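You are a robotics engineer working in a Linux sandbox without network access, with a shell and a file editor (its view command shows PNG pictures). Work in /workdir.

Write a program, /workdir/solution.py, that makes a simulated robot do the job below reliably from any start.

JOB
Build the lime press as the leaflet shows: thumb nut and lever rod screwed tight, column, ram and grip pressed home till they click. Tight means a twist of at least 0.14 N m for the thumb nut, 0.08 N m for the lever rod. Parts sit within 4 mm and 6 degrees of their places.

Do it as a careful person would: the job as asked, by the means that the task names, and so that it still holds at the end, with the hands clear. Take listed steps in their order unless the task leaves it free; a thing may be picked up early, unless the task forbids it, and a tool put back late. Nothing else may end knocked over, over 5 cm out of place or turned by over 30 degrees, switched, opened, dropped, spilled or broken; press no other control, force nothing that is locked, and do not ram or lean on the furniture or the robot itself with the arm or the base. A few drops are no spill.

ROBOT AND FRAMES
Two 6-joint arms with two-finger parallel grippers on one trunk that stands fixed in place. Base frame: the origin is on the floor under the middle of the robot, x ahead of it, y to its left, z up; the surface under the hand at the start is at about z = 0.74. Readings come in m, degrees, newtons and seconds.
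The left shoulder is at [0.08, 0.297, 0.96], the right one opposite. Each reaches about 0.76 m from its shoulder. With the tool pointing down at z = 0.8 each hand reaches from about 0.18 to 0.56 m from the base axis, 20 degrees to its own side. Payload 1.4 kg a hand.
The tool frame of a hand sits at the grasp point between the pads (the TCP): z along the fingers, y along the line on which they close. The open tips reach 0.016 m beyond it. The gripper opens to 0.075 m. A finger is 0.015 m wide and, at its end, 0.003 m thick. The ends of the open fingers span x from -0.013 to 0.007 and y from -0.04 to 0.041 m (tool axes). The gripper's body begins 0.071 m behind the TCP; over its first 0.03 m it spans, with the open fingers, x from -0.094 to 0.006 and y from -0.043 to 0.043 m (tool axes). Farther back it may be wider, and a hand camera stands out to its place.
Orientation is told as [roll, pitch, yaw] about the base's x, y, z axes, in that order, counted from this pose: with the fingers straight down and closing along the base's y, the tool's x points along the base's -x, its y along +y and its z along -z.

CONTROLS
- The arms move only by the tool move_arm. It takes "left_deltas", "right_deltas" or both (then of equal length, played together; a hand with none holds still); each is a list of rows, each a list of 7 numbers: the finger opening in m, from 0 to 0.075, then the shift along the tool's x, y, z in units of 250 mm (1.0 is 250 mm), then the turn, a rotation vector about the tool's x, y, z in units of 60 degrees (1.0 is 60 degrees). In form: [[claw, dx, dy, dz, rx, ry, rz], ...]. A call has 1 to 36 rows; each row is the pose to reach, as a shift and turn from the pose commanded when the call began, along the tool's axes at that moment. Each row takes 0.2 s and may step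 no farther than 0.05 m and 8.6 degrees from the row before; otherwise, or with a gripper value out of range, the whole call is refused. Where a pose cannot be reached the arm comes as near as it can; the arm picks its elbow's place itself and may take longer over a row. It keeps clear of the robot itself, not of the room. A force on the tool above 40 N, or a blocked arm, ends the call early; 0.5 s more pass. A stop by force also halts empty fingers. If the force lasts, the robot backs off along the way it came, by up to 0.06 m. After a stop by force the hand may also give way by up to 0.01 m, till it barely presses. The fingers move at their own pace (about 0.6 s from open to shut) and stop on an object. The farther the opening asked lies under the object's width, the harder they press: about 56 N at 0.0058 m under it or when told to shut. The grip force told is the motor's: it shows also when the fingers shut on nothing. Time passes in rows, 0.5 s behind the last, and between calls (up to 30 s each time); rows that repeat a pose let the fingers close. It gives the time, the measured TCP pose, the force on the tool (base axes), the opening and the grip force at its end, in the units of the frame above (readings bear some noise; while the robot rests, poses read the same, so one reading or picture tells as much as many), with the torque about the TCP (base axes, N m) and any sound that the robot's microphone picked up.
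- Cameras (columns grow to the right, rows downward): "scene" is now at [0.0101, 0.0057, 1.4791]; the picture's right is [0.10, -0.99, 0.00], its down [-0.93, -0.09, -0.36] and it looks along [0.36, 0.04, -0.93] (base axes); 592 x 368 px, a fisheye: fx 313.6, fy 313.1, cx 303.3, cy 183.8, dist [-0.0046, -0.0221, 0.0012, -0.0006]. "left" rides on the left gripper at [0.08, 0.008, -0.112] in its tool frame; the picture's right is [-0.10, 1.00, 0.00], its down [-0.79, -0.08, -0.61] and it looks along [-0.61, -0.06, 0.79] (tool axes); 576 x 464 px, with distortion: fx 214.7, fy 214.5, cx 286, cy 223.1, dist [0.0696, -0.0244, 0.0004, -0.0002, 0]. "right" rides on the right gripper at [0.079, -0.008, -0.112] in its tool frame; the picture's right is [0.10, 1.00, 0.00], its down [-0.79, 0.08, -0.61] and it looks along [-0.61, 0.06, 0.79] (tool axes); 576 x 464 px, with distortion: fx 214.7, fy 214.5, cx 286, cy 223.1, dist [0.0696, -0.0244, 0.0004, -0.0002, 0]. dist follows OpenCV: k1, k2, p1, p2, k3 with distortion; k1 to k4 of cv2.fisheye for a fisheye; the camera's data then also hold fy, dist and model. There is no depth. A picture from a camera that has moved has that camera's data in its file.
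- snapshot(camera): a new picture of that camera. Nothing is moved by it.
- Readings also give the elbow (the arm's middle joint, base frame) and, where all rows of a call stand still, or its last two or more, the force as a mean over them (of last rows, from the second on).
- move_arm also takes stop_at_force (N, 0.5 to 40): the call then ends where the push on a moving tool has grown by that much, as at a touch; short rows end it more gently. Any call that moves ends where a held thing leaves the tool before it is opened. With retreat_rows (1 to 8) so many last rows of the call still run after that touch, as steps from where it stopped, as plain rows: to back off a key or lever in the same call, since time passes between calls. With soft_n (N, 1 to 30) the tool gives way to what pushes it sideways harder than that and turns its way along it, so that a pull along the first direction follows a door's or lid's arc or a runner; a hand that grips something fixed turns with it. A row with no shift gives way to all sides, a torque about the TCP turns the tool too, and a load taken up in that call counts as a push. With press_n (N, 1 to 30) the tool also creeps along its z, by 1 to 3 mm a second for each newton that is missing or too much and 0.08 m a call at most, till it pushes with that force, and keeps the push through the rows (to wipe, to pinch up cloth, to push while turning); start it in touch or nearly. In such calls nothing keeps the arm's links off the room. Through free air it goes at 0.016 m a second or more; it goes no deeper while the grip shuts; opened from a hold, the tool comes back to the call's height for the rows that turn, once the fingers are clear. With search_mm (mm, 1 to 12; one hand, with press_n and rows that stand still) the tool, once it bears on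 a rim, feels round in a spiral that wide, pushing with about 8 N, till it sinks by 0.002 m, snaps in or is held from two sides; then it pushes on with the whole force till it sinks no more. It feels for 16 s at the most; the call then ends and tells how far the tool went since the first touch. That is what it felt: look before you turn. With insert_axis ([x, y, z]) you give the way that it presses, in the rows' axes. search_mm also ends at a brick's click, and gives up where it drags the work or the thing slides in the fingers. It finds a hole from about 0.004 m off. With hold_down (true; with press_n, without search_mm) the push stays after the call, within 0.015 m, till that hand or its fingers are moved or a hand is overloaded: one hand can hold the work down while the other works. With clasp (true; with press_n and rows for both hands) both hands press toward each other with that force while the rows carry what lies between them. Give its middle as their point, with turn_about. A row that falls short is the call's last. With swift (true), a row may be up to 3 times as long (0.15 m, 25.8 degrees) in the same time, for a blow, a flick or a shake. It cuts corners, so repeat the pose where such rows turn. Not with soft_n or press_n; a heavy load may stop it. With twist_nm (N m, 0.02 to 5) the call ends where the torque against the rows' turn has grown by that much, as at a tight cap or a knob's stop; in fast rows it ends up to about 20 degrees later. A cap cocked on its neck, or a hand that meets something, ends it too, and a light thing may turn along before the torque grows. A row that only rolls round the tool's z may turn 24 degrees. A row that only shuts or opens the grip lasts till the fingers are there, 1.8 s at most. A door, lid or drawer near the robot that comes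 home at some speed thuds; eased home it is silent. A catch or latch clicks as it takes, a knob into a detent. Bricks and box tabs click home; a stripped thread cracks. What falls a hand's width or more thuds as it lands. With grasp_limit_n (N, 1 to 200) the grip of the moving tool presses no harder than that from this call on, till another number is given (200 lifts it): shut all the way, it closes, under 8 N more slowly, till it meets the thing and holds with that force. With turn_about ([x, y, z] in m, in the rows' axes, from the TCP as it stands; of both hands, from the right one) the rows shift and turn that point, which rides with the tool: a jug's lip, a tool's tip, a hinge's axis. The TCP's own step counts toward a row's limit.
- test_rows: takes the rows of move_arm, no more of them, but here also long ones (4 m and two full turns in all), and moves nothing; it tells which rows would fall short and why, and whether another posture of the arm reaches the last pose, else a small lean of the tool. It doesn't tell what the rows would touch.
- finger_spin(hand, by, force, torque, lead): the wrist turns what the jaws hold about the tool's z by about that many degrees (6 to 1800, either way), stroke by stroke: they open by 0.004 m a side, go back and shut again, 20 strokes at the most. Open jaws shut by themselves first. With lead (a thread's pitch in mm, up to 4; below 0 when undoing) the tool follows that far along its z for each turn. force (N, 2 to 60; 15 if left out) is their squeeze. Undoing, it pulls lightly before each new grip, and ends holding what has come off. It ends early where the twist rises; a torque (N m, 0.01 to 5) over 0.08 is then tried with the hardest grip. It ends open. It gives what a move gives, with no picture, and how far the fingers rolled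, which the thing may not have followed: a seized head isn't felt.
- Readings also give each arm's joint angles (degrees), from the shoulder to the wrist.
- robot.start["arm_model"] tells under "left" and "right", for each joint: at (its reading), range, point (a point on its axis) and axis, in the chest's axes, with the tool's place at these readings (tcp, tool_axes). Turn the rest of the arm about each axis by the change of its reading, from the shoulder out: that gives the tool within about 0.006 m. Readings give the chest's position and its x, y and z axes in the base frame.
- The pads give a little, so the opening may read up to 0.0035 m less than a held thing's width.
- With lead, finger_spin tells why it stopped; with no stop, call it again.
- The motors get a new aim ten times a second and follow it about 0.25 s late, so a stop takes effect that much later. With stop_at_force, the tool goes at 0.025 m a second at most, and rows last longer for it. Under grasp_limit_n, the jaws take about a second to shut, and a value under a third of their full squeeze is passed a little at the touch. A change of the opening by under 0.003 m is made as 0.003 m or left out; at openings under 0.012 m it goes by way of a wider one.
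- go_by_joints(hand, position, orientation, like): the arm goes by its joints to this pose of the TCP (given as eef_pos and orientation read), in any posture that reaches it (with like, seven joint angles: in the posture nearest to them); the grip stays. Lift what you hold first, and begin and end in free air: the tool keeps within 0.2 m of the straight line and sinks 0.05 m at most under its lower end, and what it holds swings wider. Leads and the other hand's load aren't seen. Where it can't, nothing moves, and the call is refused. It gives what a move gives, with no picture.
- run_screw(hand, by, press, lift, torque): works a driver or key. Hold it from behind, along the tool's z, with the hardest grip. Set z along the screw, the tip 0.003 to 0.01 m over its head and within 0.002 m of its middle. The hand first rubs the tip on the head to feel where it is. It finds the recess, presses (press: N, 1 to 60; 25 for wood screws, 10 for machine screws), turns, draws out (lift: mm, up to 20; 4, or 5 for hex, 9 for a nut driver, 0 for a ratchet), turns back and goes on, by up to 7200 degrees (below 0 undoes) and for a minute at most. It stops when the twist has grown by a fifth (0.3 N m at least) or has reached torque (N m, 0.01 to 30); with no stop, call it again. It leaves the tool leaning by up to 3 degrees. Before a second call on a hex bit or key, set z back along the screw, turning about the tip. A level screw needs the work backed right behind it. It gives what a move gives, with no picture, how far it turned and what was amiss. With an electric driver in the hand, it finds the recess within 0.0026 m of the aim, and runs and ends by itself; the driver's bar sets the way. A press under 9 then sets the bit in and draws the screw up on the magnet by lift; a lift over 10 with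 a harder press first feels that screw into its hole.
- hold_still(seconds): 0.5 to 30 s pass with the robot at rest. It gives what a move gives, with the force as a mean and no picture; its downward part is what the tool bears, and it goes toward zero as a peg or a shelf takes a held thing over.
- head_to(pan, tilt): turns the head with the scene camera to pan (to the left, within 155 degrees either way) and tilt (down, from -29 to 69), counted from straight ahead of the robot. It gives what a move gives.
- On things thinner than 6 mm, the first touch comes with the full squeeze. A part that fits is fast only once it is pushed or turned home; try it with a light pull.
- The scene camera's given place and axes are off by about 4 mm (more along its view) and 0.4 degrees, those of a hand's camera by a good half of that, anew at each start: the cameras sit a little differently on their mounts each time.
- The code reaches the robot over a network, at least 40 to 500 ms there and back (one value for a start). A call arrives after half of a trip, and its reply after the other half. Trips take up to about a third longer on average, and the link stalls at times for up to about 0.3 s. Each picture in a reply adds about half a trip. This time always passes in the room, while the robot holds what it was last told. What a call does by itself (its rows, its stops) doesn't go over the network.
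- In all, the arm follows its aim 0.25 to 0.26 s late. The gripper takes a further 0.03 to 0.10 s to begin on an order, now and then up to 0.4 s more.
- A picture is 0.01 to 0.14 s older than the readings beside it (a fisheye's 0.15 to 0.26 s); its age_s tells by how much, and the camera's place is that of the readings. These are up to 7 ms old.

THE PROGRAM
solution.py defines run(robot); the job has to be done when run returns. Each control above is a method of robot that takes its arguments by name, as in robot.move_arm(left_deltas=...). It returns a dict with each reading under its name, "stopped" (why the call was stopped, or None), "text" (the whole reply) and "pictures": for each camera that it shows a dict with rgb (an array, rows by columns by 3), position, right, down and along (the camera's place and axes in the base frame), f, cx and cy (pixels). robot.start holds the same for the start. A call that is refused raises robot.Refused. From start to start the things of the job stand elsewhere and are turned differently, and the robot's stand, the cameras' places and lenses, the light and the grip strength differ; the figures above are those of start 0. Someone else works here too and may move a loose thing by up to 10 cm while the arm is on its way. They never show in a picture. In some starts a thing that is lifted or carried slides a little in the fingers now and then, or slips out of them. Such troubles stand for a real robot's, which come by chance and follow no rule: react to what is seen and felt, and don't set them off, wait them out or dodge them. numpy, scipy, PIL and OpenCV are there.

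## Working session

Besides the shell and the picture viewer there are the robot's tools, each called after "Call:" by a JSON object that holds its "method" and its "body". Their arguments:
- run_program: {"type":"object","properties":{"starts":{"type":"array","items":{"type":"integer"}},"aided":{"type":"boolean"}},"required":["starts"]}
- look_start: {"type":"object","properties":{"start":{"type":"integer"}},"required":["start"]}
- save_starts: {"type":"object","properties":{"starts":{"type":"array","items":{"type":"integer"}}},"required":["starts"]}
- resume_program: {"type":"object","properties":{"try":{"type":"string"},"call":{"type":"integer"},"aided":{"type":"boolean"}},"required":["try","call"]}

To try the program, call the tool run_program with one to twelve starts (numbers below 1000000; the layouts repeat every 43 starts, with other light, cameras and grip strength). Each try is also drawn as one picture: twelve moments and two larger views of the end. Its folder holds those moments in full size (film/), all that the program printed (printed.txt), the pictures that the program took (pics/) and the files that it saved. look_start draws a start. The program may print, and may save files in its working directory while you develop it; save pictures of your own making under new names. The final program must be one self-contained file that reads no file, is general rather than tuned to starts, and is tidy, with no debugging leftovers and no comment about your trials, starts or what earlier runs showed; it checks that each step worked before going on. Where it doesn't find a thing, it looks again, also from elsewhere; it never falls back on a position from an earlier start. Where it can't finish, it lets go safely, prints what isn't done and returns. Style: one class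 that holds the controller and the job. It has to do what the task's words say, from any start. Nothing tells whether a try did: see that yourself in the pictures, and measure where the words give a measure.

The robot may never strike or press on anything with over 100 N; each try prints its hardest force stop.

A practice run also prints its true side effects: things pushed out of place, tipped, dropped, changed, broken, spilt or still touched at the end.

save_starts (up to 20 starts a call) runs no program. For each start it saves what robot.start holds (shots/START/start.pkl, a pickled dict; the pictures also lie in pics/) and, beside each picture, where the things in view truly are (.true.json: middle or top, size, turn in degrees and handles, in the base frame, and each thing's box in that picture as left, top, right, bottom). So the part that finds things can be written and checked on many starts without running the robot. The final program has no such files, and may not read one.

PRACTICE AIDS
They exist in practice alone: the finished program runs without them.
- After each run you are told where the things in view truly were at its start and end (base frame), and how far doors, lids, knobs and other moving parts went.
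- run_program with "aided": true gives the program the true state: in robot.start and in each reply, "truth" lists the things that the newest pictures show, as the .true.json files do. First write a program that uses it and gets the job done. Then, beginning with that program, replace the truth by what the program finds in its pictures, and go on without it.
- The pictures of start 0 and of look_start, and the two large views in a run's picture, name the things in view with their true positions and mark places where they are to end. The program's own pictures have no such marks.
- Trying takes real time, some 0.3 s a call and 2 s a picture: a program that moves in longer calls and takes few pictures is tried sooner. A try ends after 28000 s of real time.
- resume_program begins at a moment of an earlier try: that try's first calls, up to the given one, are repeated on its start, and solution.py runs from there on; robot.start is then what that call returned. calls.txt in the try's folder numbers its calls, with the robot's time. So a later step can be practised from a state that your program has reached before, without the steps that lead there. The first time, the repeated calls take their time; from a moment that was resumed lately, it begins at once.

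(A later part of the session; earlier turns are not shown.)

```bash
cd /workdir && cat src/c_vision.py
```

```text
# ------------------------------------------------------------------ pictures

def project(view, points):
    """Pixels of points given in the camera's frame."""
    depth = np.maximum(points[..., 2], 1e-3)
    x, y, d = points[..., 0] / depth, points[..., 1] / depth, view.dist
    r2 = x * x + y * y + 1e-18
    if view.fisheye:
        t = np.arctan(np.sqrt(r2))
        scale = t * np.polyval([*d[::-1], 1], t * t) / np.sqrt(r2)
        u, v = x * scale, y * scale
    else:
        r2 = np.minimum(r2, 3.2)
        scale = 1 + r2 * (d[0] + r2 * (d[1] + r2 * d[4]))
        u = x * scale + 2 * d[2] * x * y + d[3] * (r2 + 2 * x * x)
        v = y * scale + d[2] * (r2 + 2 * y * y) + 2 * d[3] * x * y
    return np.stack([u, v], -1) * view.focal + view.centre


def make_view(picture):
    rgb = np.ascontiguousarray(picture["rgb"][..., :3])
    red, green, blue = cv2.split(cv2.GaussianBlur(rgb.astype(np.float32), (0, 0), 0.5))
    axes = Rotation.from_matrix(np.array([picture["right"], picture["down"], picture["along"]]).T)
    return Record(rgb=rgb, tones=np.dstack([(red + green + blue) / 3, 1.5 * (green - red), red - blue]),
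                  focal=np.array([picture["f"], picture["fy"]]), centre=np.array([picture["cx"], picture["cy"]]),
                  dist=picture["dist"], fisheye=picture["model"] == "fisheye",
                  pose=pose(picture["position"], axes.as_matrix()),
                  free=cv2.copyMakeBorder(np.ones((rgb.shape[0] - 8, rgb.shape[1] - 8), np.uint8), 4, 4, 4, 4, 0))


def block_out(view, points, grow=2):
    """Marks what a convex body, given by its corners in the world, covers in the picture."""
    points = apply(inv(view.pose), points)
    steps = np.linspace(0, 1, 4)[:, None, None, None]
    points = (points[:, None] * steps + points[None] * (1 - steps)).reshape(-1, 3)
    points = points[points[:, 2] > 0.3 * norm(points)]
    if len(points) > 2:
        hull = cv2.convexHull(project(view, points).round().astype(np.int32))
        cv2.fillConvexPoly(view.free, hull, 0)
        cv2.polylines(view.free, [hull], True, 0, 2 * grow)


def block_out_hand(view, tool, opening):
    for finger in finger_slices(opening):
        for k in range(len(finger) - 1):
            block_out(view, apply(tool, finger[k:k + 2].reshape(-1, 3)))
    for ends in HAND_BOXES:
        block_out(view, apply(tool, list(itertools.product(*ends.T))))


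def is_free(view, points):
    """Whether points in the camera's frame show in the picture, with no hand before them."""
    u, v = project(view, points).round().astype(int).T
    rows, columns = view.free.shape
    return (points[:, 2] > 0.02) & (view.free[np.clip(v, 0, rows - 1), np.clip(u, 0, columns - 1)] > 0)


def visible_edges(view, bodies, others=()):
    """World rows of point and direction on the edges of (shape, pose) bodies that the view should show."""
    eye, found = view.pose[:3, 3], []
    for form, T in bodies:
        edges = contours(form, apply(inv(T), eye))
        edges = np.hstack([apply(T, edges[:, :3]), edges[:, 3:] @ T[:3, :3].T])
        edges = edges[is_free(view, apply(inv(view.pose), edges[:, :3]))]
        for other, place in (*bodies, *others):
            if other is not form:
                back = inv(place)
                edges = edges[~hidden(other.solids, apply(back, edges[:, :3]), apply(back, eye))]
        found.append(edges)
    return np.vstack(found)


def edge_profiles(view, edges, frame, reach):
    """For each edge point: the contrast at offsets across it, and its pixels of travel per twist of frame."""
    to_camera = inv(view.pose)
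    points = apply(to_camera, edges[:, :3])
    pixels = project(view, points)
    slope = np.stack([project(view, points + 1e-5 * axis) - pixels for axis in to_camera[:3, :3].T], -1) / 1e-5
    along = (slope @ edges[:, 3:, None])[..., 0]
    along /= norm(along)[:, None] + 1e-9
    across = along[:, ::-1] * [1, -1]
    pull = (across[:, None] @ slope)[:, 0]
    travel = np.hstack([pull @ frame[:3, :3], np.cross(edges[:, :3] - frame[:3, 3], pull) @ frame[:3, :3]])
    offsets = np.arange(-2 * reach - 1, 2 * reach + 2) / 2
    tones = 0
    for step in (-1, 0, 1):
        at = (pixels[:, None] + across[:, None] * offsets[:, None] + along[:, None] * step).astype(np.float32)
        tones = tones + cv2.remap(view.tones, at, None, cv2.INTER_CUBIC, borderMode=cv2.BORDER_REPLICATE) / 3
    light = uniform_filter1d(tones[..., 0], 9, axis=1)[:, 1:-1] + 20
    return offsets[1:-1], norm(tones[:, 2:] - tones[:, :-2]) / light, travel


def search_twist(offsets, contrast, travel, cov):
    """The twist that lays most edge points on contrast, found by narrowing down random trials."""
    random = np.random.default_rng(0)
    strength, rows = contrast / (contrast + 0.05), np.arange(len(travel))
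    mean, root, rarity = np.zeros(6), np.linalg.cholesky(cov), np.linalg.inv(cov)
    for blur in offsets[-1] * np.array([0.3, 0.2, 0.14, 0.1, 0.07, 0.05, 0.03]) + 0.4:
        smooth = gaussian_filter1d(maximum_filter1d(strength, int(blur) + 1, axis=1), blur, axis=1)
        trials = mean + random.standard_normal((1500, 6)) @ root.T
        at = np.clip((2 * (trials @ travel.T - offsets[0]) + 0.5).astype(int), 0, len(offsets) - 1)
        score = smooth[rows, at].mean(1) - 0.002 * (trials @ rarity * trials).sum(1)
        best = trials[np.argsort(-score)[:70]]
        mean, root = best.mean(0), np.linalg.cholesky(1.5 * np.cov(best.T) + 1e-6 * cov)
    return mean


def fit(view, bodies, frame, cov, others=()):
    """Lays the edges of (shape, pose) bodies on the picture's, moving them together by a twist of frame.

    cov is what is believed of that twist beforehand. The result holds the twist, the information that
    the picture gives about it, the share of the edges that was found (in all, and of those that lie
    across the vertical), and how many were looked for.
    """
    step, rarity = np.zeros(6), np.linalg.inv(cov)
    result = Record(step=step, info=np.zeros((6, 6)), share=0.0, across=0.0, count=0)
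    reach, searches = 24, 0
    for window in (0, 0, 3, 2, 2):
        moved = frame @ twist(step)
        edges = visible_edges(view, [(form, moved @ inv(frame) @ T) for form, T in bodies], others)
        if len(edges) < 12:
            return result
        edges = edges[::1 + len(edges) // 500]
        offsets, contrast, travel = edge_profiles(view, edges, moved, window or reach)
        if not window:
            left = cov * (0.1 if searches else 1)
            doubt = np.sqrt(np.percentile((travel @ left * travel).sum(1), 90))
            if doubt > 0.8:
                keep = np.abs(offsets) <= 3 * doubt + 2
                step = step + search_twist(offsets[keep], contrast[:, keep], travel, left)
            reach, searches = int(min(24, doubt + 4)), searches + 1
            continue
        before, here, after = contrast[:, :-2], contrast[:, 1:-1], contrast[:, 2:]
        peaks = here * (here >= before) * (here > after) * np.exp(-(offsets[1:-1] / window) ** 2)
        k, rows = peaks.argmax(1), np.arange(len(edges))
        a, b, c = before[rows, k], here[rows, k], after[rows, k]
        gap = offsets[1:-1][k] + 0.5 * np.clip(0.5 * (a - c) / (a - 2 * b + c - 1e-9), -0.5, 0.5)
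        trust = (peaks[rows, k] > 0) * (b > 0.015) * b / (b + 0.04)
        change = np.zeros(6)
        for _ in range(6):
            weight = trust / (1 + ((gap - travel @ change) / (0.25 * window)) ** 2)
            scaled = travel.T * weight / 0.4 ** 2 / max(3, len(edges) / 40)
            info = scaled @ travel
            change = np.linalg.solve(info + rarity, scaled @ gap - rarity @ step)
        step = step + change
    across = np.average(weight, weights=np.abs(travel[:, :3] @ frame[2, :3]))
    return Record(step=step, info=info, share=weight.mean(), across=across, count=len(edges))


def range_doubt(view, form, T, frame, error):
    """One picture judges distance by size, so a small error of a shape puts it far off along the ray."""
    ray = frame[:3, :3].T @ (apply(T, form.middle) - view.pose[:3, 3]) * error / np.sort(form.size)[1]
    return block_diag(np.outer(ray, ray), np.zeros((3, 3))) + spread(0.15, 0.02)


# ------------------------------------------------------------------ the table from above

CELL = 0.002
AREA = np.array([(0.1, -0.62), (0.95, 0.72)])


def from_above(view, height):
    """The picture laid on a level plane over the table (rows along x, columns along y), and what of it shows."""
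    x, y = np.meshgrid(*(np.arange(a, b, CELL) for a, b in AREA.T), indexing="ij")
    at = project(view, apply(inv(view.pose), np.dstack([x, y, np.full_like(x, TABLE + height)]))).astype(np.float32)
    return (cv2.remap(view.rgb, at, None, cv2.INTER_LINEAR).astype(np.float32),
            cv2.remap(view.free, at, None, cv2.INTER_NEAREST) > 0)


def is_green(rgb):
    return rgb[..., 1] > 1.17 * np.maximum(rgb[..., 0], rgb[..., 2]) + 2


def blobs(mask):
    """The table positions of the cells of each connected patch."""
    count, labels = cv2.connectedComponents(mask.astype(np.uint8))
    return [np.argwhere(labels == k) * CELL + AREA[0] for k in range(1, count)]


def find_base(view):
    """The base is the one large green plate; gives its pose, or None."""
    rgb, shown = from_above(view, 0.018)
    green = cv2.morphologyEx((is_green(rgb) & shown).astype(np.uint8), cv2.MORPH_CLOSE, np.ones((7, 7)))
    best = Record(share=0.3, pose=None)
    for cells in blobs(cv2.morphologyEx(green, cv2.MORPH_OPEN, np.ones((25, 25)))):
        if not 0.015 < len(cells) * CELL ** 2 < 0.028:
            continue
        long_side = np.linalg.eigh(np.cov(cells.T))[1][:, 1]
        for sense in (1, -1):
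            T = upright(*cells.mean(0), TABLE, np.arctan2(sense * long_side[1], sense * long_side[0]))
            seen = fit(view, [(SHAPES["base"], T)], T, spread(np.array([5, 5, 0.01]), np.array([0.01, 0.01, 4])))
            if seen.share > best.share:
                best = Record(share=seen.share, pose=level(T @ twist(seen.step)))
    return best.pose


# ------------------------------------------------------------------ finding loose things

BENCH = np.array([(-0.245, -0.4), (0.53, 0.48)])
LEAN = 28 * DEG


def pixels_of(view, points):
    return project(view, apply(inv(view.pose), points))


def bench_grid(base, step):
    """Points on the part of the table that belongs to this job."""
    x, y = np.meshgrid(*(np.linspace(a, b, int((b - a) / step)) for a, b in BENCH.T))
    return apply(base, np.dstack([x, y, 0 * x]))


def materials(view, base):
    """Masks of what each pixel shows, judged by its tone against the table's wood."""
    tone = np.log(cv2.GaussianBlur(view.rgb.astype(np.float32), (0, 0), 0.6) + 4)
    points = bench_grid(base, 0.01).reshape(-1, 3)
    u, v = pixels_of(view, points[is_free(view, apply(inv(view.pose), points))]).round().astype(int).T
    red, green, blue = np.moveaxis(tone - np.median(tone[v, u], 0), -1, 0)
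    light, painted = (red + green + blue) / 3, 2 * green - red - blue > 0.25
    apart = cv2.dilate(painted.astype(np.uint8), np.ones((3, 3))) == 0
    return {"green": painted, "brown": (green - red < -0.08) & (light < -0.2), "black": (light < -0.7) & apart,
            "steel": ((blue - red > 0.14) | (light < -0.7)) & apart}


def shown_depth(T, material):
    """How far down from their tops solids show their material: the sides of upright steel mirror the table."""
    return 0.005 if material == "steel" and abs(T[2, 2]) > 0.99 else np.inf


def silhouette(view, form, T, material=None):
    """What a shape covers in the picture, or what of it shows this material."""
    mask = np.zeros_like(view.free)
    for points in (apply(T, hull) for hull in form.hulls):
        points[:, 2] = np.maximum(points[:, 2], points[:, 2].max() - shown_depth(T, material))
        points = apply(inv(view.pose), points)
        if points[:, 2].min() > 0.02:
            cv2.fillConvexPoly(mask, cv2.convexHull((8 * project(view, points)).astype(np.int32)), 1, 8, 3)
    return mask


def find_leaflet(view, base):
    """The pose of the leaflet, from the border between its paper and the table; None if there is none."""
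    masks = materials(view, base)
    paper = cv2.blur((masks["steel"] | masks["green"]).astype(np.float32), (3, 3))
    inside = [(0, y, 0.008) for y in np.linspace(-0.2, 0.2, 15)]
    inside += [(0, y, z) for y in (-0.204, 0.204) for z in np.linspace(0.02, 0.12, 5)]
    outside = np.array(inside) + ([(0, 0, -0.016)] * 15 + [(0, -0.014, 0)] * 5 + [(0, 0.014, 0)] * 5)
    places = np.array([(x, y, 0) for x in np.arange(0.1, 0.32, 0.004) for y in np.arange(-0.15, 0.3, 0.005)])
    best = Record(score=0.5, pose=None)
    for yaw in np.arange(-20, 21, 2) * DEG:
        T = base @ upright(0, 0, 0, yaw) @ pose(rot=rotation((0, LEAN, 0)))
        at = pixels_of(view, apply(T, np.vstack([inside, outside])) + places[:, None]).astype(np.float32)
        scores = cv2.remap(paper, at, None, cv2.INTER_LINEAR) @ np.repeat([1, -1], len(inside)) / len(inside)
        if scores.max() > best.score:
            best = Record(score=scores.max(), pose=shifted(T, places[scores.argmax()]))
    return best.pose


def plane_point(view, pixel, height):
    """Where the ray through a pixel meets a level plane."""
    xy = (np.asarray(pixel) - view.centre) / view.focal
    for _ in range(12):
        xy += (pixel - project(view, np.r_[xy, 1])) / view.focal
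    ray = view.pose[:3, :3] @ np.r_[xy, 1]
    return view.pose[:3, 3] + ray * (height - view.pose[2, 3]) / ray[2]


def open_table(view, base, bodies):
    """The pixels that show the bare table or something unknown on it."""
    grid, mask = bench_grid(base, 0.02), np.zeros_like(view.free)
    border = np.vstack([grid[0], grid[:, -1], grid[-1, ::-1], grid[::-1, 0]])
    cv2.fillPoly(mask, [pixels_of(view, border).round().astype(np.int32)], 1)
    for form, T in bodies:
        mask[cv2.dilate(silhouette(view, form, T), np.ones((5, 5))) > 0] = 0
    return mask & view.free


def patches(mask, least=14):
    """The larger connected patches of a mask, with small gaps and all holes filled."""
    mask = binary_fill_holes(cv2.morphologyEx(mask.astype(np.uint8), cv2.MORPH_CLOSE, np.ones((3, 3))))
    count, labels, stats, _ = cv2.connectedComponentsWithStats(
        cv2.morphologyEx(mask.astype(np.uint8), cv2.MORPH_OPEN, np.ones((2, 2))))
    return [labels == k for k in range(1, count) if stats[k, cv2.CC_STAT_AREA] >= least]


def overlay(view, patch, shown, form, rest, material):
    """Slides a shape in a resting pose over a patch; gives the best overlap and the pose at it."""
    middle = np.argwhere(patch).mean(0)[::-1]
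    height = max(apply(rest, form.middle)[2], apply(rest, form.skin)[:, 2].max() - shown_depth(rest, material))
    mask = silhouette(view, form, shifted(rest, plane_point(view, middle, height) * (1, 1, 0)), material)
    u, v, w, h = cv2.boundingRect(mask)
    reach = max(w, h) // 2
    windows = (np.pad(image, reach)[v:v + h + 2 * reach, u:u + w + 2 * reach] for image in (patch, shown))
    common, seen = (cv2.matchTemplate(window.astype(np.float32), mask[v:v + h, u:u + w].astype(np.float32),
                                      cv2.TM_CCORR) for window in windows)
    scores = common / (patch.sum() + np.maximum(0.85 * np.maximum(seen, 0.3 * mask.sum()) - common, 0))
    best = np.argwhere(scores > scores.max() - 0.01).mean(0)[::-1] - reach
    return scores.max(), shifted(rest, plane_point(view, middle + best, height) * (1, 1, 0))


def coverage(traces, form, T, material):
    """How well a shape overlaps the patches that it touches, over several (view, open table, patches)."""
    common = union = 0
    for view, shown, found in traces:
        whole = silhouette(view, form, T, material)
        seen = (whole & shown) > 0
        touched = [patch for patch in found if patch[seen].any()]
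        both = sum(patch[seen].sum() for patch in touched)
        expected = 0.85 * max(seen.sum(), 0.3 * (whole & view.free).sum())
        common += both
        union += sum(patch.sum() for patch in touched) + max(expected - both, 0)
    return common / max(union, 1)
```

```bash
cd /workdir && cat src/a_geo.py src/b_shapes.py
```

```text
"""Builds the lime press with two soft arms, guided by the head and hand cameras.

Poses are 4 x 4 matrices in metres; shapes are written in millimetres. A part's
origin is the middle of its underside, and its x points from the cup to the column.
"""
import contextlib
import functools
import itertools
import re
from types import SimpleNamespace as Record

import cv2
import numpy as np
from scipy.linalg import block_diag
from scipy.ndimage import binary_fill_holes, gaussian_filter1d, maximum_filter1d, uniform_filter1d
from scipy.spatial import ConvexHull, cKDTree
from scipy.spatial.transform import Rotation

MM = 0.001
DEG = np.pi / 180
TABLE = 0.74
UP = np.array([0.0, 0.0, 1.0])
HANDS = ("left", "right")


# ------------------------------------------------------------------ poses

def rotation(v):
    """Matrix of a rotation vector."""
    return cv2.Rodrigues(np.array(v, float))[0]


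def pose(xyz=(0, 0, 0), rot=None):
    T = np.eye(4)
    T[:3, 3] = xyz
    if rot is not None:
        T[:3, :3] = rot
    return T


def upright(x, y, z, yaw=0.0):
    return pose((x, y, z), rotation((0, 0, yaw)))


def twist(v):
    return pose(v[:3], rotation(v[3:]))


def untwist(T):
    return np.r_[T[:3, 3], Rotation.from_matrix(T[:3, :3]).as_rotvec()]


def inv(T):
    return pose(-T[:3, :3].T @ T[:3, 3], T[:3, :3].T)


def apply(T, points):
    return np.asarray(points) @ T[:3, :3].T + T[:3, 3]


def shifted(T, step):
    return pose(T[:3, 3] + step, T[:3, :3])


def adjoint(T):
    """Carries a twist from the frame of T into the frame that T is given in."""
    R = T[:3, :3]
    return np.block([[R, np.cross(T[:3, 3], R.T).T], [np.zeros((3, 3)), R]])


def yaw_of(T):
    return np.arctan2(T[1, 0] - T[0, 1], T[0, 0] + T[1, 1])


def tilt_of(T):
    return np.arccos(np.clip(T[2, 2], -1, 1))


def level(T):
    return upright(*T[:3, 3], yaw_of(T))


def wrap(angle, period=2 * np.pi):
    return (angle + period / 2) % period - period / 2


def norm(v):
    return np.linalg.norm(v, axis=-1)


def spread(mm, deg):
    """Covariance of a twist from its standard deviations."""
    return np.diag(np.r_[np.ones(3) * mm * MM, np.ones(3) * deg * DEG] ** 2)


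def carried(cov, T):
    """A covariance of twists of the frame T, in the frame that T is given in."""
    return adjoint(T) @ cov @ adjoint(T).T


def nudged(T, frame, step):
    """A pose moved along with a twist of another frame."""
    return twist(untwist(frame @ twist(step) @ inv(frame) @ T))


def tool_pose(point, azimuth, pitch):
    """The tool at a point, leaning by pitch from straight down toward azimuth."""
    return pose(point, rotation((0, 0, azimuth)) @ rotation((0, np.pi - pitch, 0)))


# ------------------------------------------------------------------ the arm

AXES = (2, 1, 1, 1, 0, 2)
LINKS = np.array([(20, 0, 0), (0, 0, 264), (-60, 0, 245), (0, 0, 74), (0, 0, 0), (44, 0, 166.3)]) * MM
LOW = np.array([-145, -88, 2, -88, -88, -118]) * DEG
HIGH = np.array([145, 118, 175, 88, 88, 118]) * DEG
STIFFNESS = np.array([80.0, 80, 80, 10, 10, 10])
MASSES = np.array([0.0, 1.2, 1.0, 0.5, 0.4, 0.6])


def chain(q):
    """Frames of the six joints and of the tool, seen from the shoulder; q may hold many postures."""
    q = np.asarray(q)
    frames = np.zeros(q.shape[:-1] + (7, 4, 4))
    T = np.eye(4)
    for j, axis in enumerate(AXES):
        a, b = (axis + 1) % 3, (axis + 2) % 3
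        turn = np.zeros(q.shape[:-1] + (4, 4)) + np.eye(4)
        turn[..., a, a] = turn[..., b, b] = np.cos(q[..., j])
        turn[..., b, a] = np.sin(q[..., j])
        turn[..., a, b] = -turn[..., b, a]
        frames[..., j, :, :] = T = T @ turn
        T = T @ pose(LINKS[j])
    frames[..., 6, :, :] = T
    return frames


def joint_axes(frames):
    return np.stack([frames[..., j, :3, axis] for j, axis in enumerate(AXES)], -2)


def jacobian(q):
    frames = chain(q)
    axes = joint_axes(frames)
    return np.vstack([np.cross(axes, frames[6, :3, 3] - frames[:6, :3, 3]).T, axes.T])


def weight_torque(q):
    """What the arm's own weight does to each joint."""
    frames = chain(q)
    points = frames[..., :3, 3]
    middles = (points[..., :6, :] + points[..., 1:, :]) / 2
    beyond = np.triu(np.ones((6, 6))) * MASSES
    lever = beyond @ middles - beyond.sum(1)[:, None] * points[..., :6, :]
    return (np.cross(lever, -9.81 * UP) * joint_axes(frames)).sum(-1)


def posture(T):
    """Joint angles (elbow up) for tool poses seen from the shoulder; NaN where out of reach."""
    R = T[..., :3, :3]
    wrist = T[..., :3, 3] - R @ LINKS[5]
    swing = np.arctan2(wrist[..., 1], wrist[..., 0])
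    c, s = np.cos(swing)[..., None], np.sin(swing)[..., None]
    out, across = c * R[..., 0, :] + s * R[..., 1, :], c * R[..., 1, :] - s * R[..., 0, :]
    lean = np.pi + np.arctan2(-out[..., 2], -R[..., 2, 2])
    x = norm(wrist[..., :2]) - LINKS[0, 0] - LINKS[3, 2] * np.sin(lean)
    z = wrist[..., 2] - LINKS[3, 2] * np.cos(lean)
    upper, fore = norm(LINKS[1]), norm(LINKS[2])
    cosine = (x * x + z * z - upper ** 2 - fore ** 2) / (2 * upper * fore)
    bend = np.arccos(np.where(np.abs(cosine) <= 1, cosine, np.nan))
    shoulder = np.arctan2(x, z) - np.arctan2(fore * np.sin(bend), upper + fore * np.cos(bend))
    elbow = bend - np.arctan2(LINKS[2, 0], LINKS[2, 2])
    return np.stack([swing, shoulder, elbow, lean - shoulder - elbow,
                     -np.arcsin(np.clip(across[..., 2], -1, 1)), np.arctan2(across[..., 0], across[..., 1])], -1)


def leeway(q):
    """Angle left to the nearest joint end, a stretched elbow or a wrist over the shoulder."""
    room = np.minimum(q - LOW, HIGH - q).min(-1)
    wrist = norm(chain(np.nan_to_num(q))[..., 5, :2, 3])
    return np.nan_to_num(np.minimum(np.minimum(room, q[..., 2] - 24 * DEG), (wrist - 0.07) * 5), nan=-1)


# ------------------------------------------------------------------ shapes
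# An edge is sampled as rows of point and direction. A solid is a box or a cone:
# (is round, x, y, half length, half width, bottom, top, narrowing per height).

def line(a, b):
    a, b = np.array(a, float), np.array(b, float)
    count = max(2, int(norm(b - a) / 2) - 1)
    steps = np.arange(1, count + 1)[:, None] / (count + 1)
    return np.hstack([a + steps * (b - a), np.tile((b - a) / norm(b - a), (count, 1))])


def circle(r, z, x=0, y=0, first=0, last=360):
    count = max(4, int((last - first) * DEG * r / 2))
    a = (first + (last - first) * (np.arange(count) + 0.5) / count) * DEG
    return np.stack([x + r * np.cos(a), y + r * np.sin(a), z + 0 * a, -np.sin(a), np.cos(a), 0 * a], 1)


def rectangle(hx, hy, z, x=0, y=0, r=0):
    edges = [line((x + s * (hx - r), y + s * hy, z), (x - s * (hx - r), y + s * hy, z)) for s in (1, -1)]
    edges += [line((x + s * hx, y - s * (hy - r), z), (x + s * hx, y + s * (hy - r), z)) for s in (1, -1)]
    if r:
        edges += [circle(r, z, x + a * (hx - r), y + b * (hy - r), 90 * k, 90 * k + 90)
                  for k, (a, b) in enumerate(((1, 1), (-1, 1), (-1, -1), (1, -1)))]
    return np.vstack(edges)


def square(half, z, x=0, y=0):
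    return rectangle(half, half, z, x, y)


def corners(half, z0, z1, x=0, top=None):
    top = top or half
    return np.vstack([line((x + a * half, b * half, z0), (x + a * top, b * top, z1))
                      for a in (-1, 1) for b in (-1, 1)])


def box(hx, hy, z0, z1, x=0, y=0, taper=0):
    return (0, x, y, hx, hy, z0, z1, taper / (z1 - z0))


def cone(r0, r1, z0, z1, x=0, y=0):
    return (1, x, y, r0, r0, z0, z1, (r0 - r1) / (z1 - z0))


def turned(*profile):
    """Cones along a profile of (radius, height)."""
    return [cone(r0, r1, z0, z1) for (r0, z0), (r1, z1) in zip(profile, profile[1:]) if z1 > z0]


def shape(solids, edges=(), fillet=None):
    """A fillet is (centre line, radius) of a rounded upper edge, which shows only as an outline."""
    solids = np.array(solids, float) * [1, MM, MM, MM, MM, MM, MM, 1]
    low = np.c_[solids[:, 1:3] - solids[:, 3:5], solids[:, 5]].min(0)
    high = np.c_[solids[:, 1:3] + solids[:, 3:5], solids[:, 6]].max(0)
    return Record(solids=solids, edges=np.vstack([np.zeros((0, 6)), *edges]) * [MM, MM, MM, 1, 1, 1], fillet=fillet,
                  middle=(low + high) / 2, size=high - low, skin=skin(solids), hulls=[skin([s]) for s in solids])


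def skin(solids):
    """Points on the surface of solids."""
    points = []
    for is_round, x, y, hx, hy, z0, z1, taper in solids:
        for z in np.linspace(z0, z1, 2 + int((z1 - z0) / 0.02)):
            less = taper * (z - z0)
            count = 8 + 8 * int(max(hx, hy) / 0.016)
            a = np.arange(count) * 2 * np.pi / count
            ring = np.c_[np.cos(a), np.sin(a)]
            ring = ring if is_round else ring / np.abs(ring).max(1)[:, None]
            points.append(np.c_[ring * (hx - less, hy - less) + (x, y), np.full(count, z)])
    return np.vstack(points)


def distance(solids, points):
    """Distance of points from the nearest solid, negative inside."""
    is_round, x, y, hx, hy, z0, z1, taper = solids.T
    dx, dy, z = np.abs(points[..., :1] - x), np.abs(points[..., 1:2] - y), points[..., 2:]
    less = taper * (np.clip(z, z0, z1) - z0)
    a = np.where(is_round, np.hypot(dx, dy), dx) - hx + less
    b = np.where(is_round, -1, dy - hy + less)
    c = np.maximum(z0 - z, z - z1)
    outside = np.sqrt(np.maximum(a, 0) ** 2 + np.maximum(b, 0) ** 2 + np.maximum(c, 0) ** 2)
    return (outside + np.minimum(np.maximum(np.maximum(a, b), c), 0)).min(-1)


def least_gap(centres, radii, bodies):
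    """The distance, up to 5 cm, of each row of balls from the nearest of the (shape, pose) bodies."""
    gaps = np.full(centres.shape[:2], 0.05)
    radii = np.broadcast_to(radii, gaps.shape)
    for form, T in bodies:
        local = apply(inv(T), centres)
        near = norm(np.maximum(np.abs(local - form.middle) - form.size / 2, 0)) - radii < 0.05
        if near.any():
            gaps[near] = np.minimum(gaps[near], distance(form.solids, local[near]) - radii[near])
    return gaps.min(1)


def hidden(solids, points, eye, grow=-0.25 * MM):
    """Which points have a solid between them and the eye."""
    ray = eye - points + 1e-12
    result = np.zeros(len(points), bool)
    for is_round, x, y, hx, hy, z0, z1, taper in solids:
        a, b = (z0 - grow - points[:, 2]) / ray[:, 2], (z1 + grow - points[:, 2]) / ray[:, 2]
        enter, leave = np.maximum(np.minimum(a, b), 0), np.minimum(np.maximum(a, b), 1)
        px, py = points[:, 0] - x, points[:, 1] - y
        less, rate = taper * (points[:, 2] - z0) - grow, taper * ray[:, 2]
        if is_round:
            r = hx - less
            A = ray[:, 0] ** 2 + ray[:, 1] ** 2 - rate ** 2 + 1e-15
            B = px * ray[:, 0] + py * ray[:, 1] + r * rate
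            t = np.array([enter, leave, np.clip(-B / A, enter, np.maximum(enter, leave))])
            result |= (enter < leave) & (((A * t + 2 * B) * t + px ** 2 + py ** 2 - r ** 2).min(0) < 0)
            continue
        for p, d, half in ((px, ray[:, 0], hx), (-px, -ray[:, 0], hx), (py, ray[:, 1], hy), (-py, -ray[:, 1], hy)):
            t = (half - less - p) / (d + rate)
            leave = np.where(d + rate > 0, np.minimum(leave, t), leave)
            enter = np.where(d + rate < 0, np.maximum(enter, t), enter)
        result |= enter < leave
    return result


def contours(form, eye):
    """The edges of a shape and its outlines from this eye, without those that it hides itself."""
    edges = [form.edges]
    for is_round, x, y, r, _, z0, z1, taper in form.solids:
        cosine = (r - taper * (eye[2] - z0)) / (np.hypot(eye[0] - x, eye[1] - y) + 1e-9)
        if is_round and abs(cosine) < 1 and z1 - z0 > 2.5 * MM:
            for a in np.arctan2(eye[1] - y, eye[0] - x) + np.array([-1, 1]) * np.arccos(cosine):
                ends = [((x + radius * np.cos(a)) / MM, (y + radius * np.sin(a)) / MM, z / MM)
                        for radius, z in ((r, z0), (r - taper * (z1 - z0), z1))]
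                edges.append(line(*ends) * [MM, MM, MM, 1, 1, 1])
    if form.fillet:
        middle, along = form.fillet[0][:, :3] * MM, form.fillet[0][:, 3:]
        normal = np.cross(along, eye - middle)
        normal *= np.sign(normal[:, 2:]) / norm(normal)[:, None]
        outward = (normal * np.cross(along, UP)).sum(1) > 0
        edges.append(np.hstack([middle + form.fillet[1] * MM * normal, along])[outward])
    edges = np.vstack(edges)
    return edges[~hidden(form.solids, edges[:, :3], eye)]


def laid(form, down):
    """The pose over the origin in which a shape touches the table with this direction of its own downward."""
    T = pose(rot=rotation((0, np.arctan2(norm(down[:2]), -down[2]), 0)))
    T = T @ upright(0, 0, 0, -np.arctan2(down[1], down[0] + 1e-6))
    return shifted(T, [*-apply(T, form.middle)[:2], TABLE - apply(T, form.skin)[:, 2].min()])


def is_on_table(form, T):
    return apply(T, form.skin)[:, 2].min() < TABLE + 7 * MM


def slants(form, rest, toward):
    """Downward directions of a shape, tilted from one at rest toward another, from which it tips back."""
    axis, apart = np.cross(rest, toward), np.arccos(np.clip(rest @ toward, -1, 1)) / DEG
    downs = {a: rotation(a * DEG * axis / norm(axis)) @ rest for a in range(0, 91, 15)}
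    heights = {a: ((form.skin - form.skin.mean(0)) @ down).max() for a, down in downs.items()}
    return [downs[a] for a in range(0, 76, 15) if apart - a < 115
            and (not a or apart - a > 65 and (a < 20 or heights[a + 15] > heights[a]))]


def resting_poses(form, symmetry):
    """The ways in which a shape can lie on the table over the origin, upright first."""
    faces = ConvexHull(form.skin - form.skin.mean(0)).equations
    stable = faces[(-faces[:, 3:] * faces[:, :3] @ faces[:, :3].T + faces[:, 3]).max(1) < 0.01 * MM]
    downs = [-UP]
    for down in stable[np.argsort(-stable[:, 3]), :3]:
        down = down if symmetry == 1 else np.array([norm(down[:2]), 0, down[2]])
        if all(norm(down - other) > 0.35 for other in downs):
            downs.append(down)
    return [laid(form, down) for down in downs]


SHAPES = {
    "base": shape(
        [box(59, 63, 0, 19), box(83, 39, 0, 19), box(77, 57, 0, 19), box(18.5, 18.5, 20, 47.2, 50, taper=2.7),
         cone(28.4, 28.4, 20, 26.2, -25)],
        [square(18.5, 20, 50), square(15.8, 47.6, 50), square(9.6, 47.3, 50), corners(18.5, 20, 47.6, 50, 15.8),
         circle(28.4, 26.2, -25), circle(25, 26.2, -25), circle(28.4, 20, -25)],
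        fillet=(rectangle(80.9, 60.9, 16.5, r=22.5), 3.5)),
    "holder": shape(
        [box(105, 34, 0, 14), box(14.8, 14.8, 14, 54, -72), cone(22, 22, 14, 36, -6),
         cone(9.7, 9.7, 14, 40, 48), cone(9.7, 9.7, 14, 36, 88)],
        [rectangle(108, 36, 14, r=8), rectangle(108, 36, 0, r=8), square(14.8, 54, -72), square(14.8, 14, -72),
         corners(14.8, 14, 54, -72), circle(22, 14, -6), circle(9.7, 40, 48), circle(9.7, 14, 48),
         circle(9.7, 36, 88), circle(9.7, 14, 88)]),
    "leaflet": shape([box(1, 212, 0, 302), box(30, 212, 30, 302, 30)]),
    "column": shape(
        [box(9, 9, 0, 184), box(13, 13, 72, 80), cone(4, 4, 184, 198)],
        [corners(9, 2, 72), corners(9, 80, 182), square(9, 1), square(13, 72), square(13, 80), corners(13, 72, 80),
         square(9, 183), circle(3.3, 198)]),
    "cup": shape(
        turned((24, 0), (25.7, 54)),
        [circle(25.7, 53.9), circle(24, 0.1)]),
    "ring arm": shape(
        [box(16, 16, 0, 34), box(15, 11, 0, 9, -30), cone(33, 33, 0, 9, -75)],
        [square(16, 34), square(16, 0), square(9.5, 34), corners(16, 0, 34), circle(26.6, 9, -75)]
        + [circle(33, z, -75, 0, 20, 340) for z in (0, 9)]
        + [line((-44, y, z), (-16, y, z)) for y in (-11, 11) for z in (0, 9)]),
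    "funnel": shape(
        turned((4.8, 0), (4.8, 7.2), (25, 17.1), (25, 28), (28.1, 28), (28.1, 40)),
        [circle(27.5, 40), circle(28.1, 28), circle(25, 17.1), circle(4.8, 0)]),
    "strainer": shape(
        turned((21.5, 0), (28.5, 3.5), (28.5, 17), (11, 17), (3, 25.5)),
        [circle(26.3, 17), circle(23.5, 1)]),
    "dome": shape(
        turned((22.8, 0), (23.2, 10), (22.4, 18), (18.6, 24), (13.5, 28.5), (9.4, 28.5), (9.4, 40)),
        [circle(22.8, 0), circle(20.4, 0), circle(9.3, 40), circle(6.4, 40), circle(9.4, 28.6)]),
    "sleeve": shape(
        [box(13, 13, 0, 38)],
        [square(13, 38), square(13, 0), square(10, 38), corners(13, 0, 38)]),
    "gear head": shape(
        [box(15.7, 15.7, 0, 32), box(30, 12.7, 2.3, 31, -45), cone(14, 14, 0, 32, -75),
         box(12, 12, 2.7, 10.2, -40, -26), cone(11, 11, 10.2, 30, -40, -26), box(7, 2, 9, 23, -45, 15)],
        [square(15.7, 32), square(15.7, 0), square(9.3, 32), corners(15.7, 0, 32), circle(5, 31, -75),
         circle(11, 30, -40, -26), circle(4.5, 29, -40, -26), square(12, 2.7, -40, -26), square(12, 10.2, -40, -26)]
        + [circle(14, z, -75, 0, 65, 295) for z in (0, 32)] + [circle(9, 17, -45, 16)[:, [0, 2, 1, 3, 5, 4]]]
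        + [line((-69, y, z), (-16, y, z)) for y in (-12.7, 12.7) for z in (2.3, 31)]),
    "nut": shape(
        turned((9.1, 0), (9.1, 3.6), (13.5, 3.6), (13.5, 14.8), (11.1, 17.4)),
        [circle(4.8, 0), circle(9.1, 0), circle(13.5, 3.6), circle(13.5, 14.8), circle(11.1, 17.4)]),
    "ram": shape(
        turned((4.9, 0), (4.9, 72.2), (8.9, 72.2), (8.9, 83.8), (6.9, 86)),
        [circle(8.9, 72.2), circle(8.9, 83.8), circle(6.9, 86), circle(3.6, 0)]),
    "rod": shape(
        turned((4, 0), (4, 26), (8, 26), (8, 56), (4.8, 56), (4.8, 96), (3.2, 98)),
        [circle(8, 26), circle(8, 56), circle(3.2, 98), circle(3.2, 0)]),
    "grip": shape(
        turned((10.7, 0), (12.3, 49.2), (6.9, 53.9)),
        [circle(10.3, 0), circle(6.9, 53.9)]),
}

# A finger in slices across the tool's z: (z, least x, thickness); its flat side lies at x = 6.
FINGER = np.array([(16, -5, 3.5), (8, -10, 5.2), (0, -17, 6.5), (-10, -26.4, 8.5), (-20, -36, 12.8),
                   (-30, -49, 16.9), (-38, -62, 21), (-45, -110, 25), (-58, -110, 25)]) * MM
# The arm as balls: (joint, place in its frame, radius).
LINK_BALLS = np.array([(1, 0, 0, 200, 45), (2, 0, 0, 0, 52), (2, -45, 0, 50, 48), (2, -55, 0, 100, 45),
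                       (2, -60, 0, 150, 45), (2, -60, 0, 200, 45), (3, 0, 0, 0, 52), (3, 0, 0, 37, 52),
                       (3, -50, 0, 74, 38), (4, 0, 0, 0, 48)])
HAND_BOXES = np.array([[(-96, -44, -100), (6, 44, -64)], [(-75, -31, -195), (-13, 31, -100)]]) * MM


def finger_outline(opening):
    """The fingertips as the hand's own camera sees them, in the tool frame."""
    edges = []
    for side in (-1, 1):
        y = side * opening / 2 / MM
        outer = [(6, y + side * thick, z) for z, _, thick in FINGER[:6] / MM]
        inner = [(least, y + side * max(0, -z) * 0.075, z) for z, least, _ in FINGER[:5] / MM]
        edges += [line(a, b) for path in (outer, inner) for a, b in zip(path, path[1:])]
        edges.append(line((6, y, 17.9), (6, y + 3 * side, 17.9)))
    return shape([box(31, 31, -195, -100, -44)], edges)


def finger_slices(opening):
    """Corner points of both fingers, by finger and slice."""
    return np.array([[[(x, side * (opening / 2 + t), z) for x in (least, 6 * MM) for t in (0, thick)]
                      for z, least, thick in FINGER] for side in (-1, 1)])


@functools.lru_cache(None)
def hand_balls(opening):
    """The hand as balls (x, y, z, radius) in the tool frame."""
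    balls = []
    for side, z in itertools.product((-1, 1), np.r_[15, 10, 5, 0, -6, -12, -19, -26, -33, -40, -51] * MM):
        least, thick = (np.interp(-z, -FINGER[:, 0], FINGER[:, k]) for k in (1, 2))
        r = min(thick / 2, 7 * MM)
        for x in np.linspace(least + r, 6 * MM - r, 2 + int(-least / (r + 8 * MM))):
            balls += [(x, side * (opening / 2 + y), z, r) for y in {r, thick - r}]
    for x, y in itertools.product(np.linspace(-79, -9, 5), np.linspace(-27, 27, 4)):
        balls.append((x * MM, y * MM, -0.081, 0.019))
    balls += [(-0.044, 0, z, 0.034) for z in (-0.11, -0.14, -0.17)]
    balls += [(x, 0, -0.12, 0.008) for x in np.arange(0, 0.07, 0.012)] + [(0.088, 0, -0.12, 0.022)]
    return np.array(balls)


def fits_in_hand(form, tool, opening):
    """Whether the hand, with the tool at this pose in a shape's frame, stays outside it."""
    hand = hand_balls(round(opening, 3))
    return (distance(form.solids, apply(tool, hand[:, :3])) - hand[:, 3]).min() > -0.5 * MM


def is_pinched(form, T, opening):
    """Whether a shape at this pose in the tool frame still lies against the pads."""
    pad = [(x, opening / 2, z) for z in np.arange(-20, 19, 2) * MM
           for x in np.arange(np.interp(-z, -FINGER[:, 0], FINGER[:, 1]), 6.1 * MM, 2 * MM)]
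    return distance(form.solids, apply(inv(T), pad)).min() < 2.5 * MM
```

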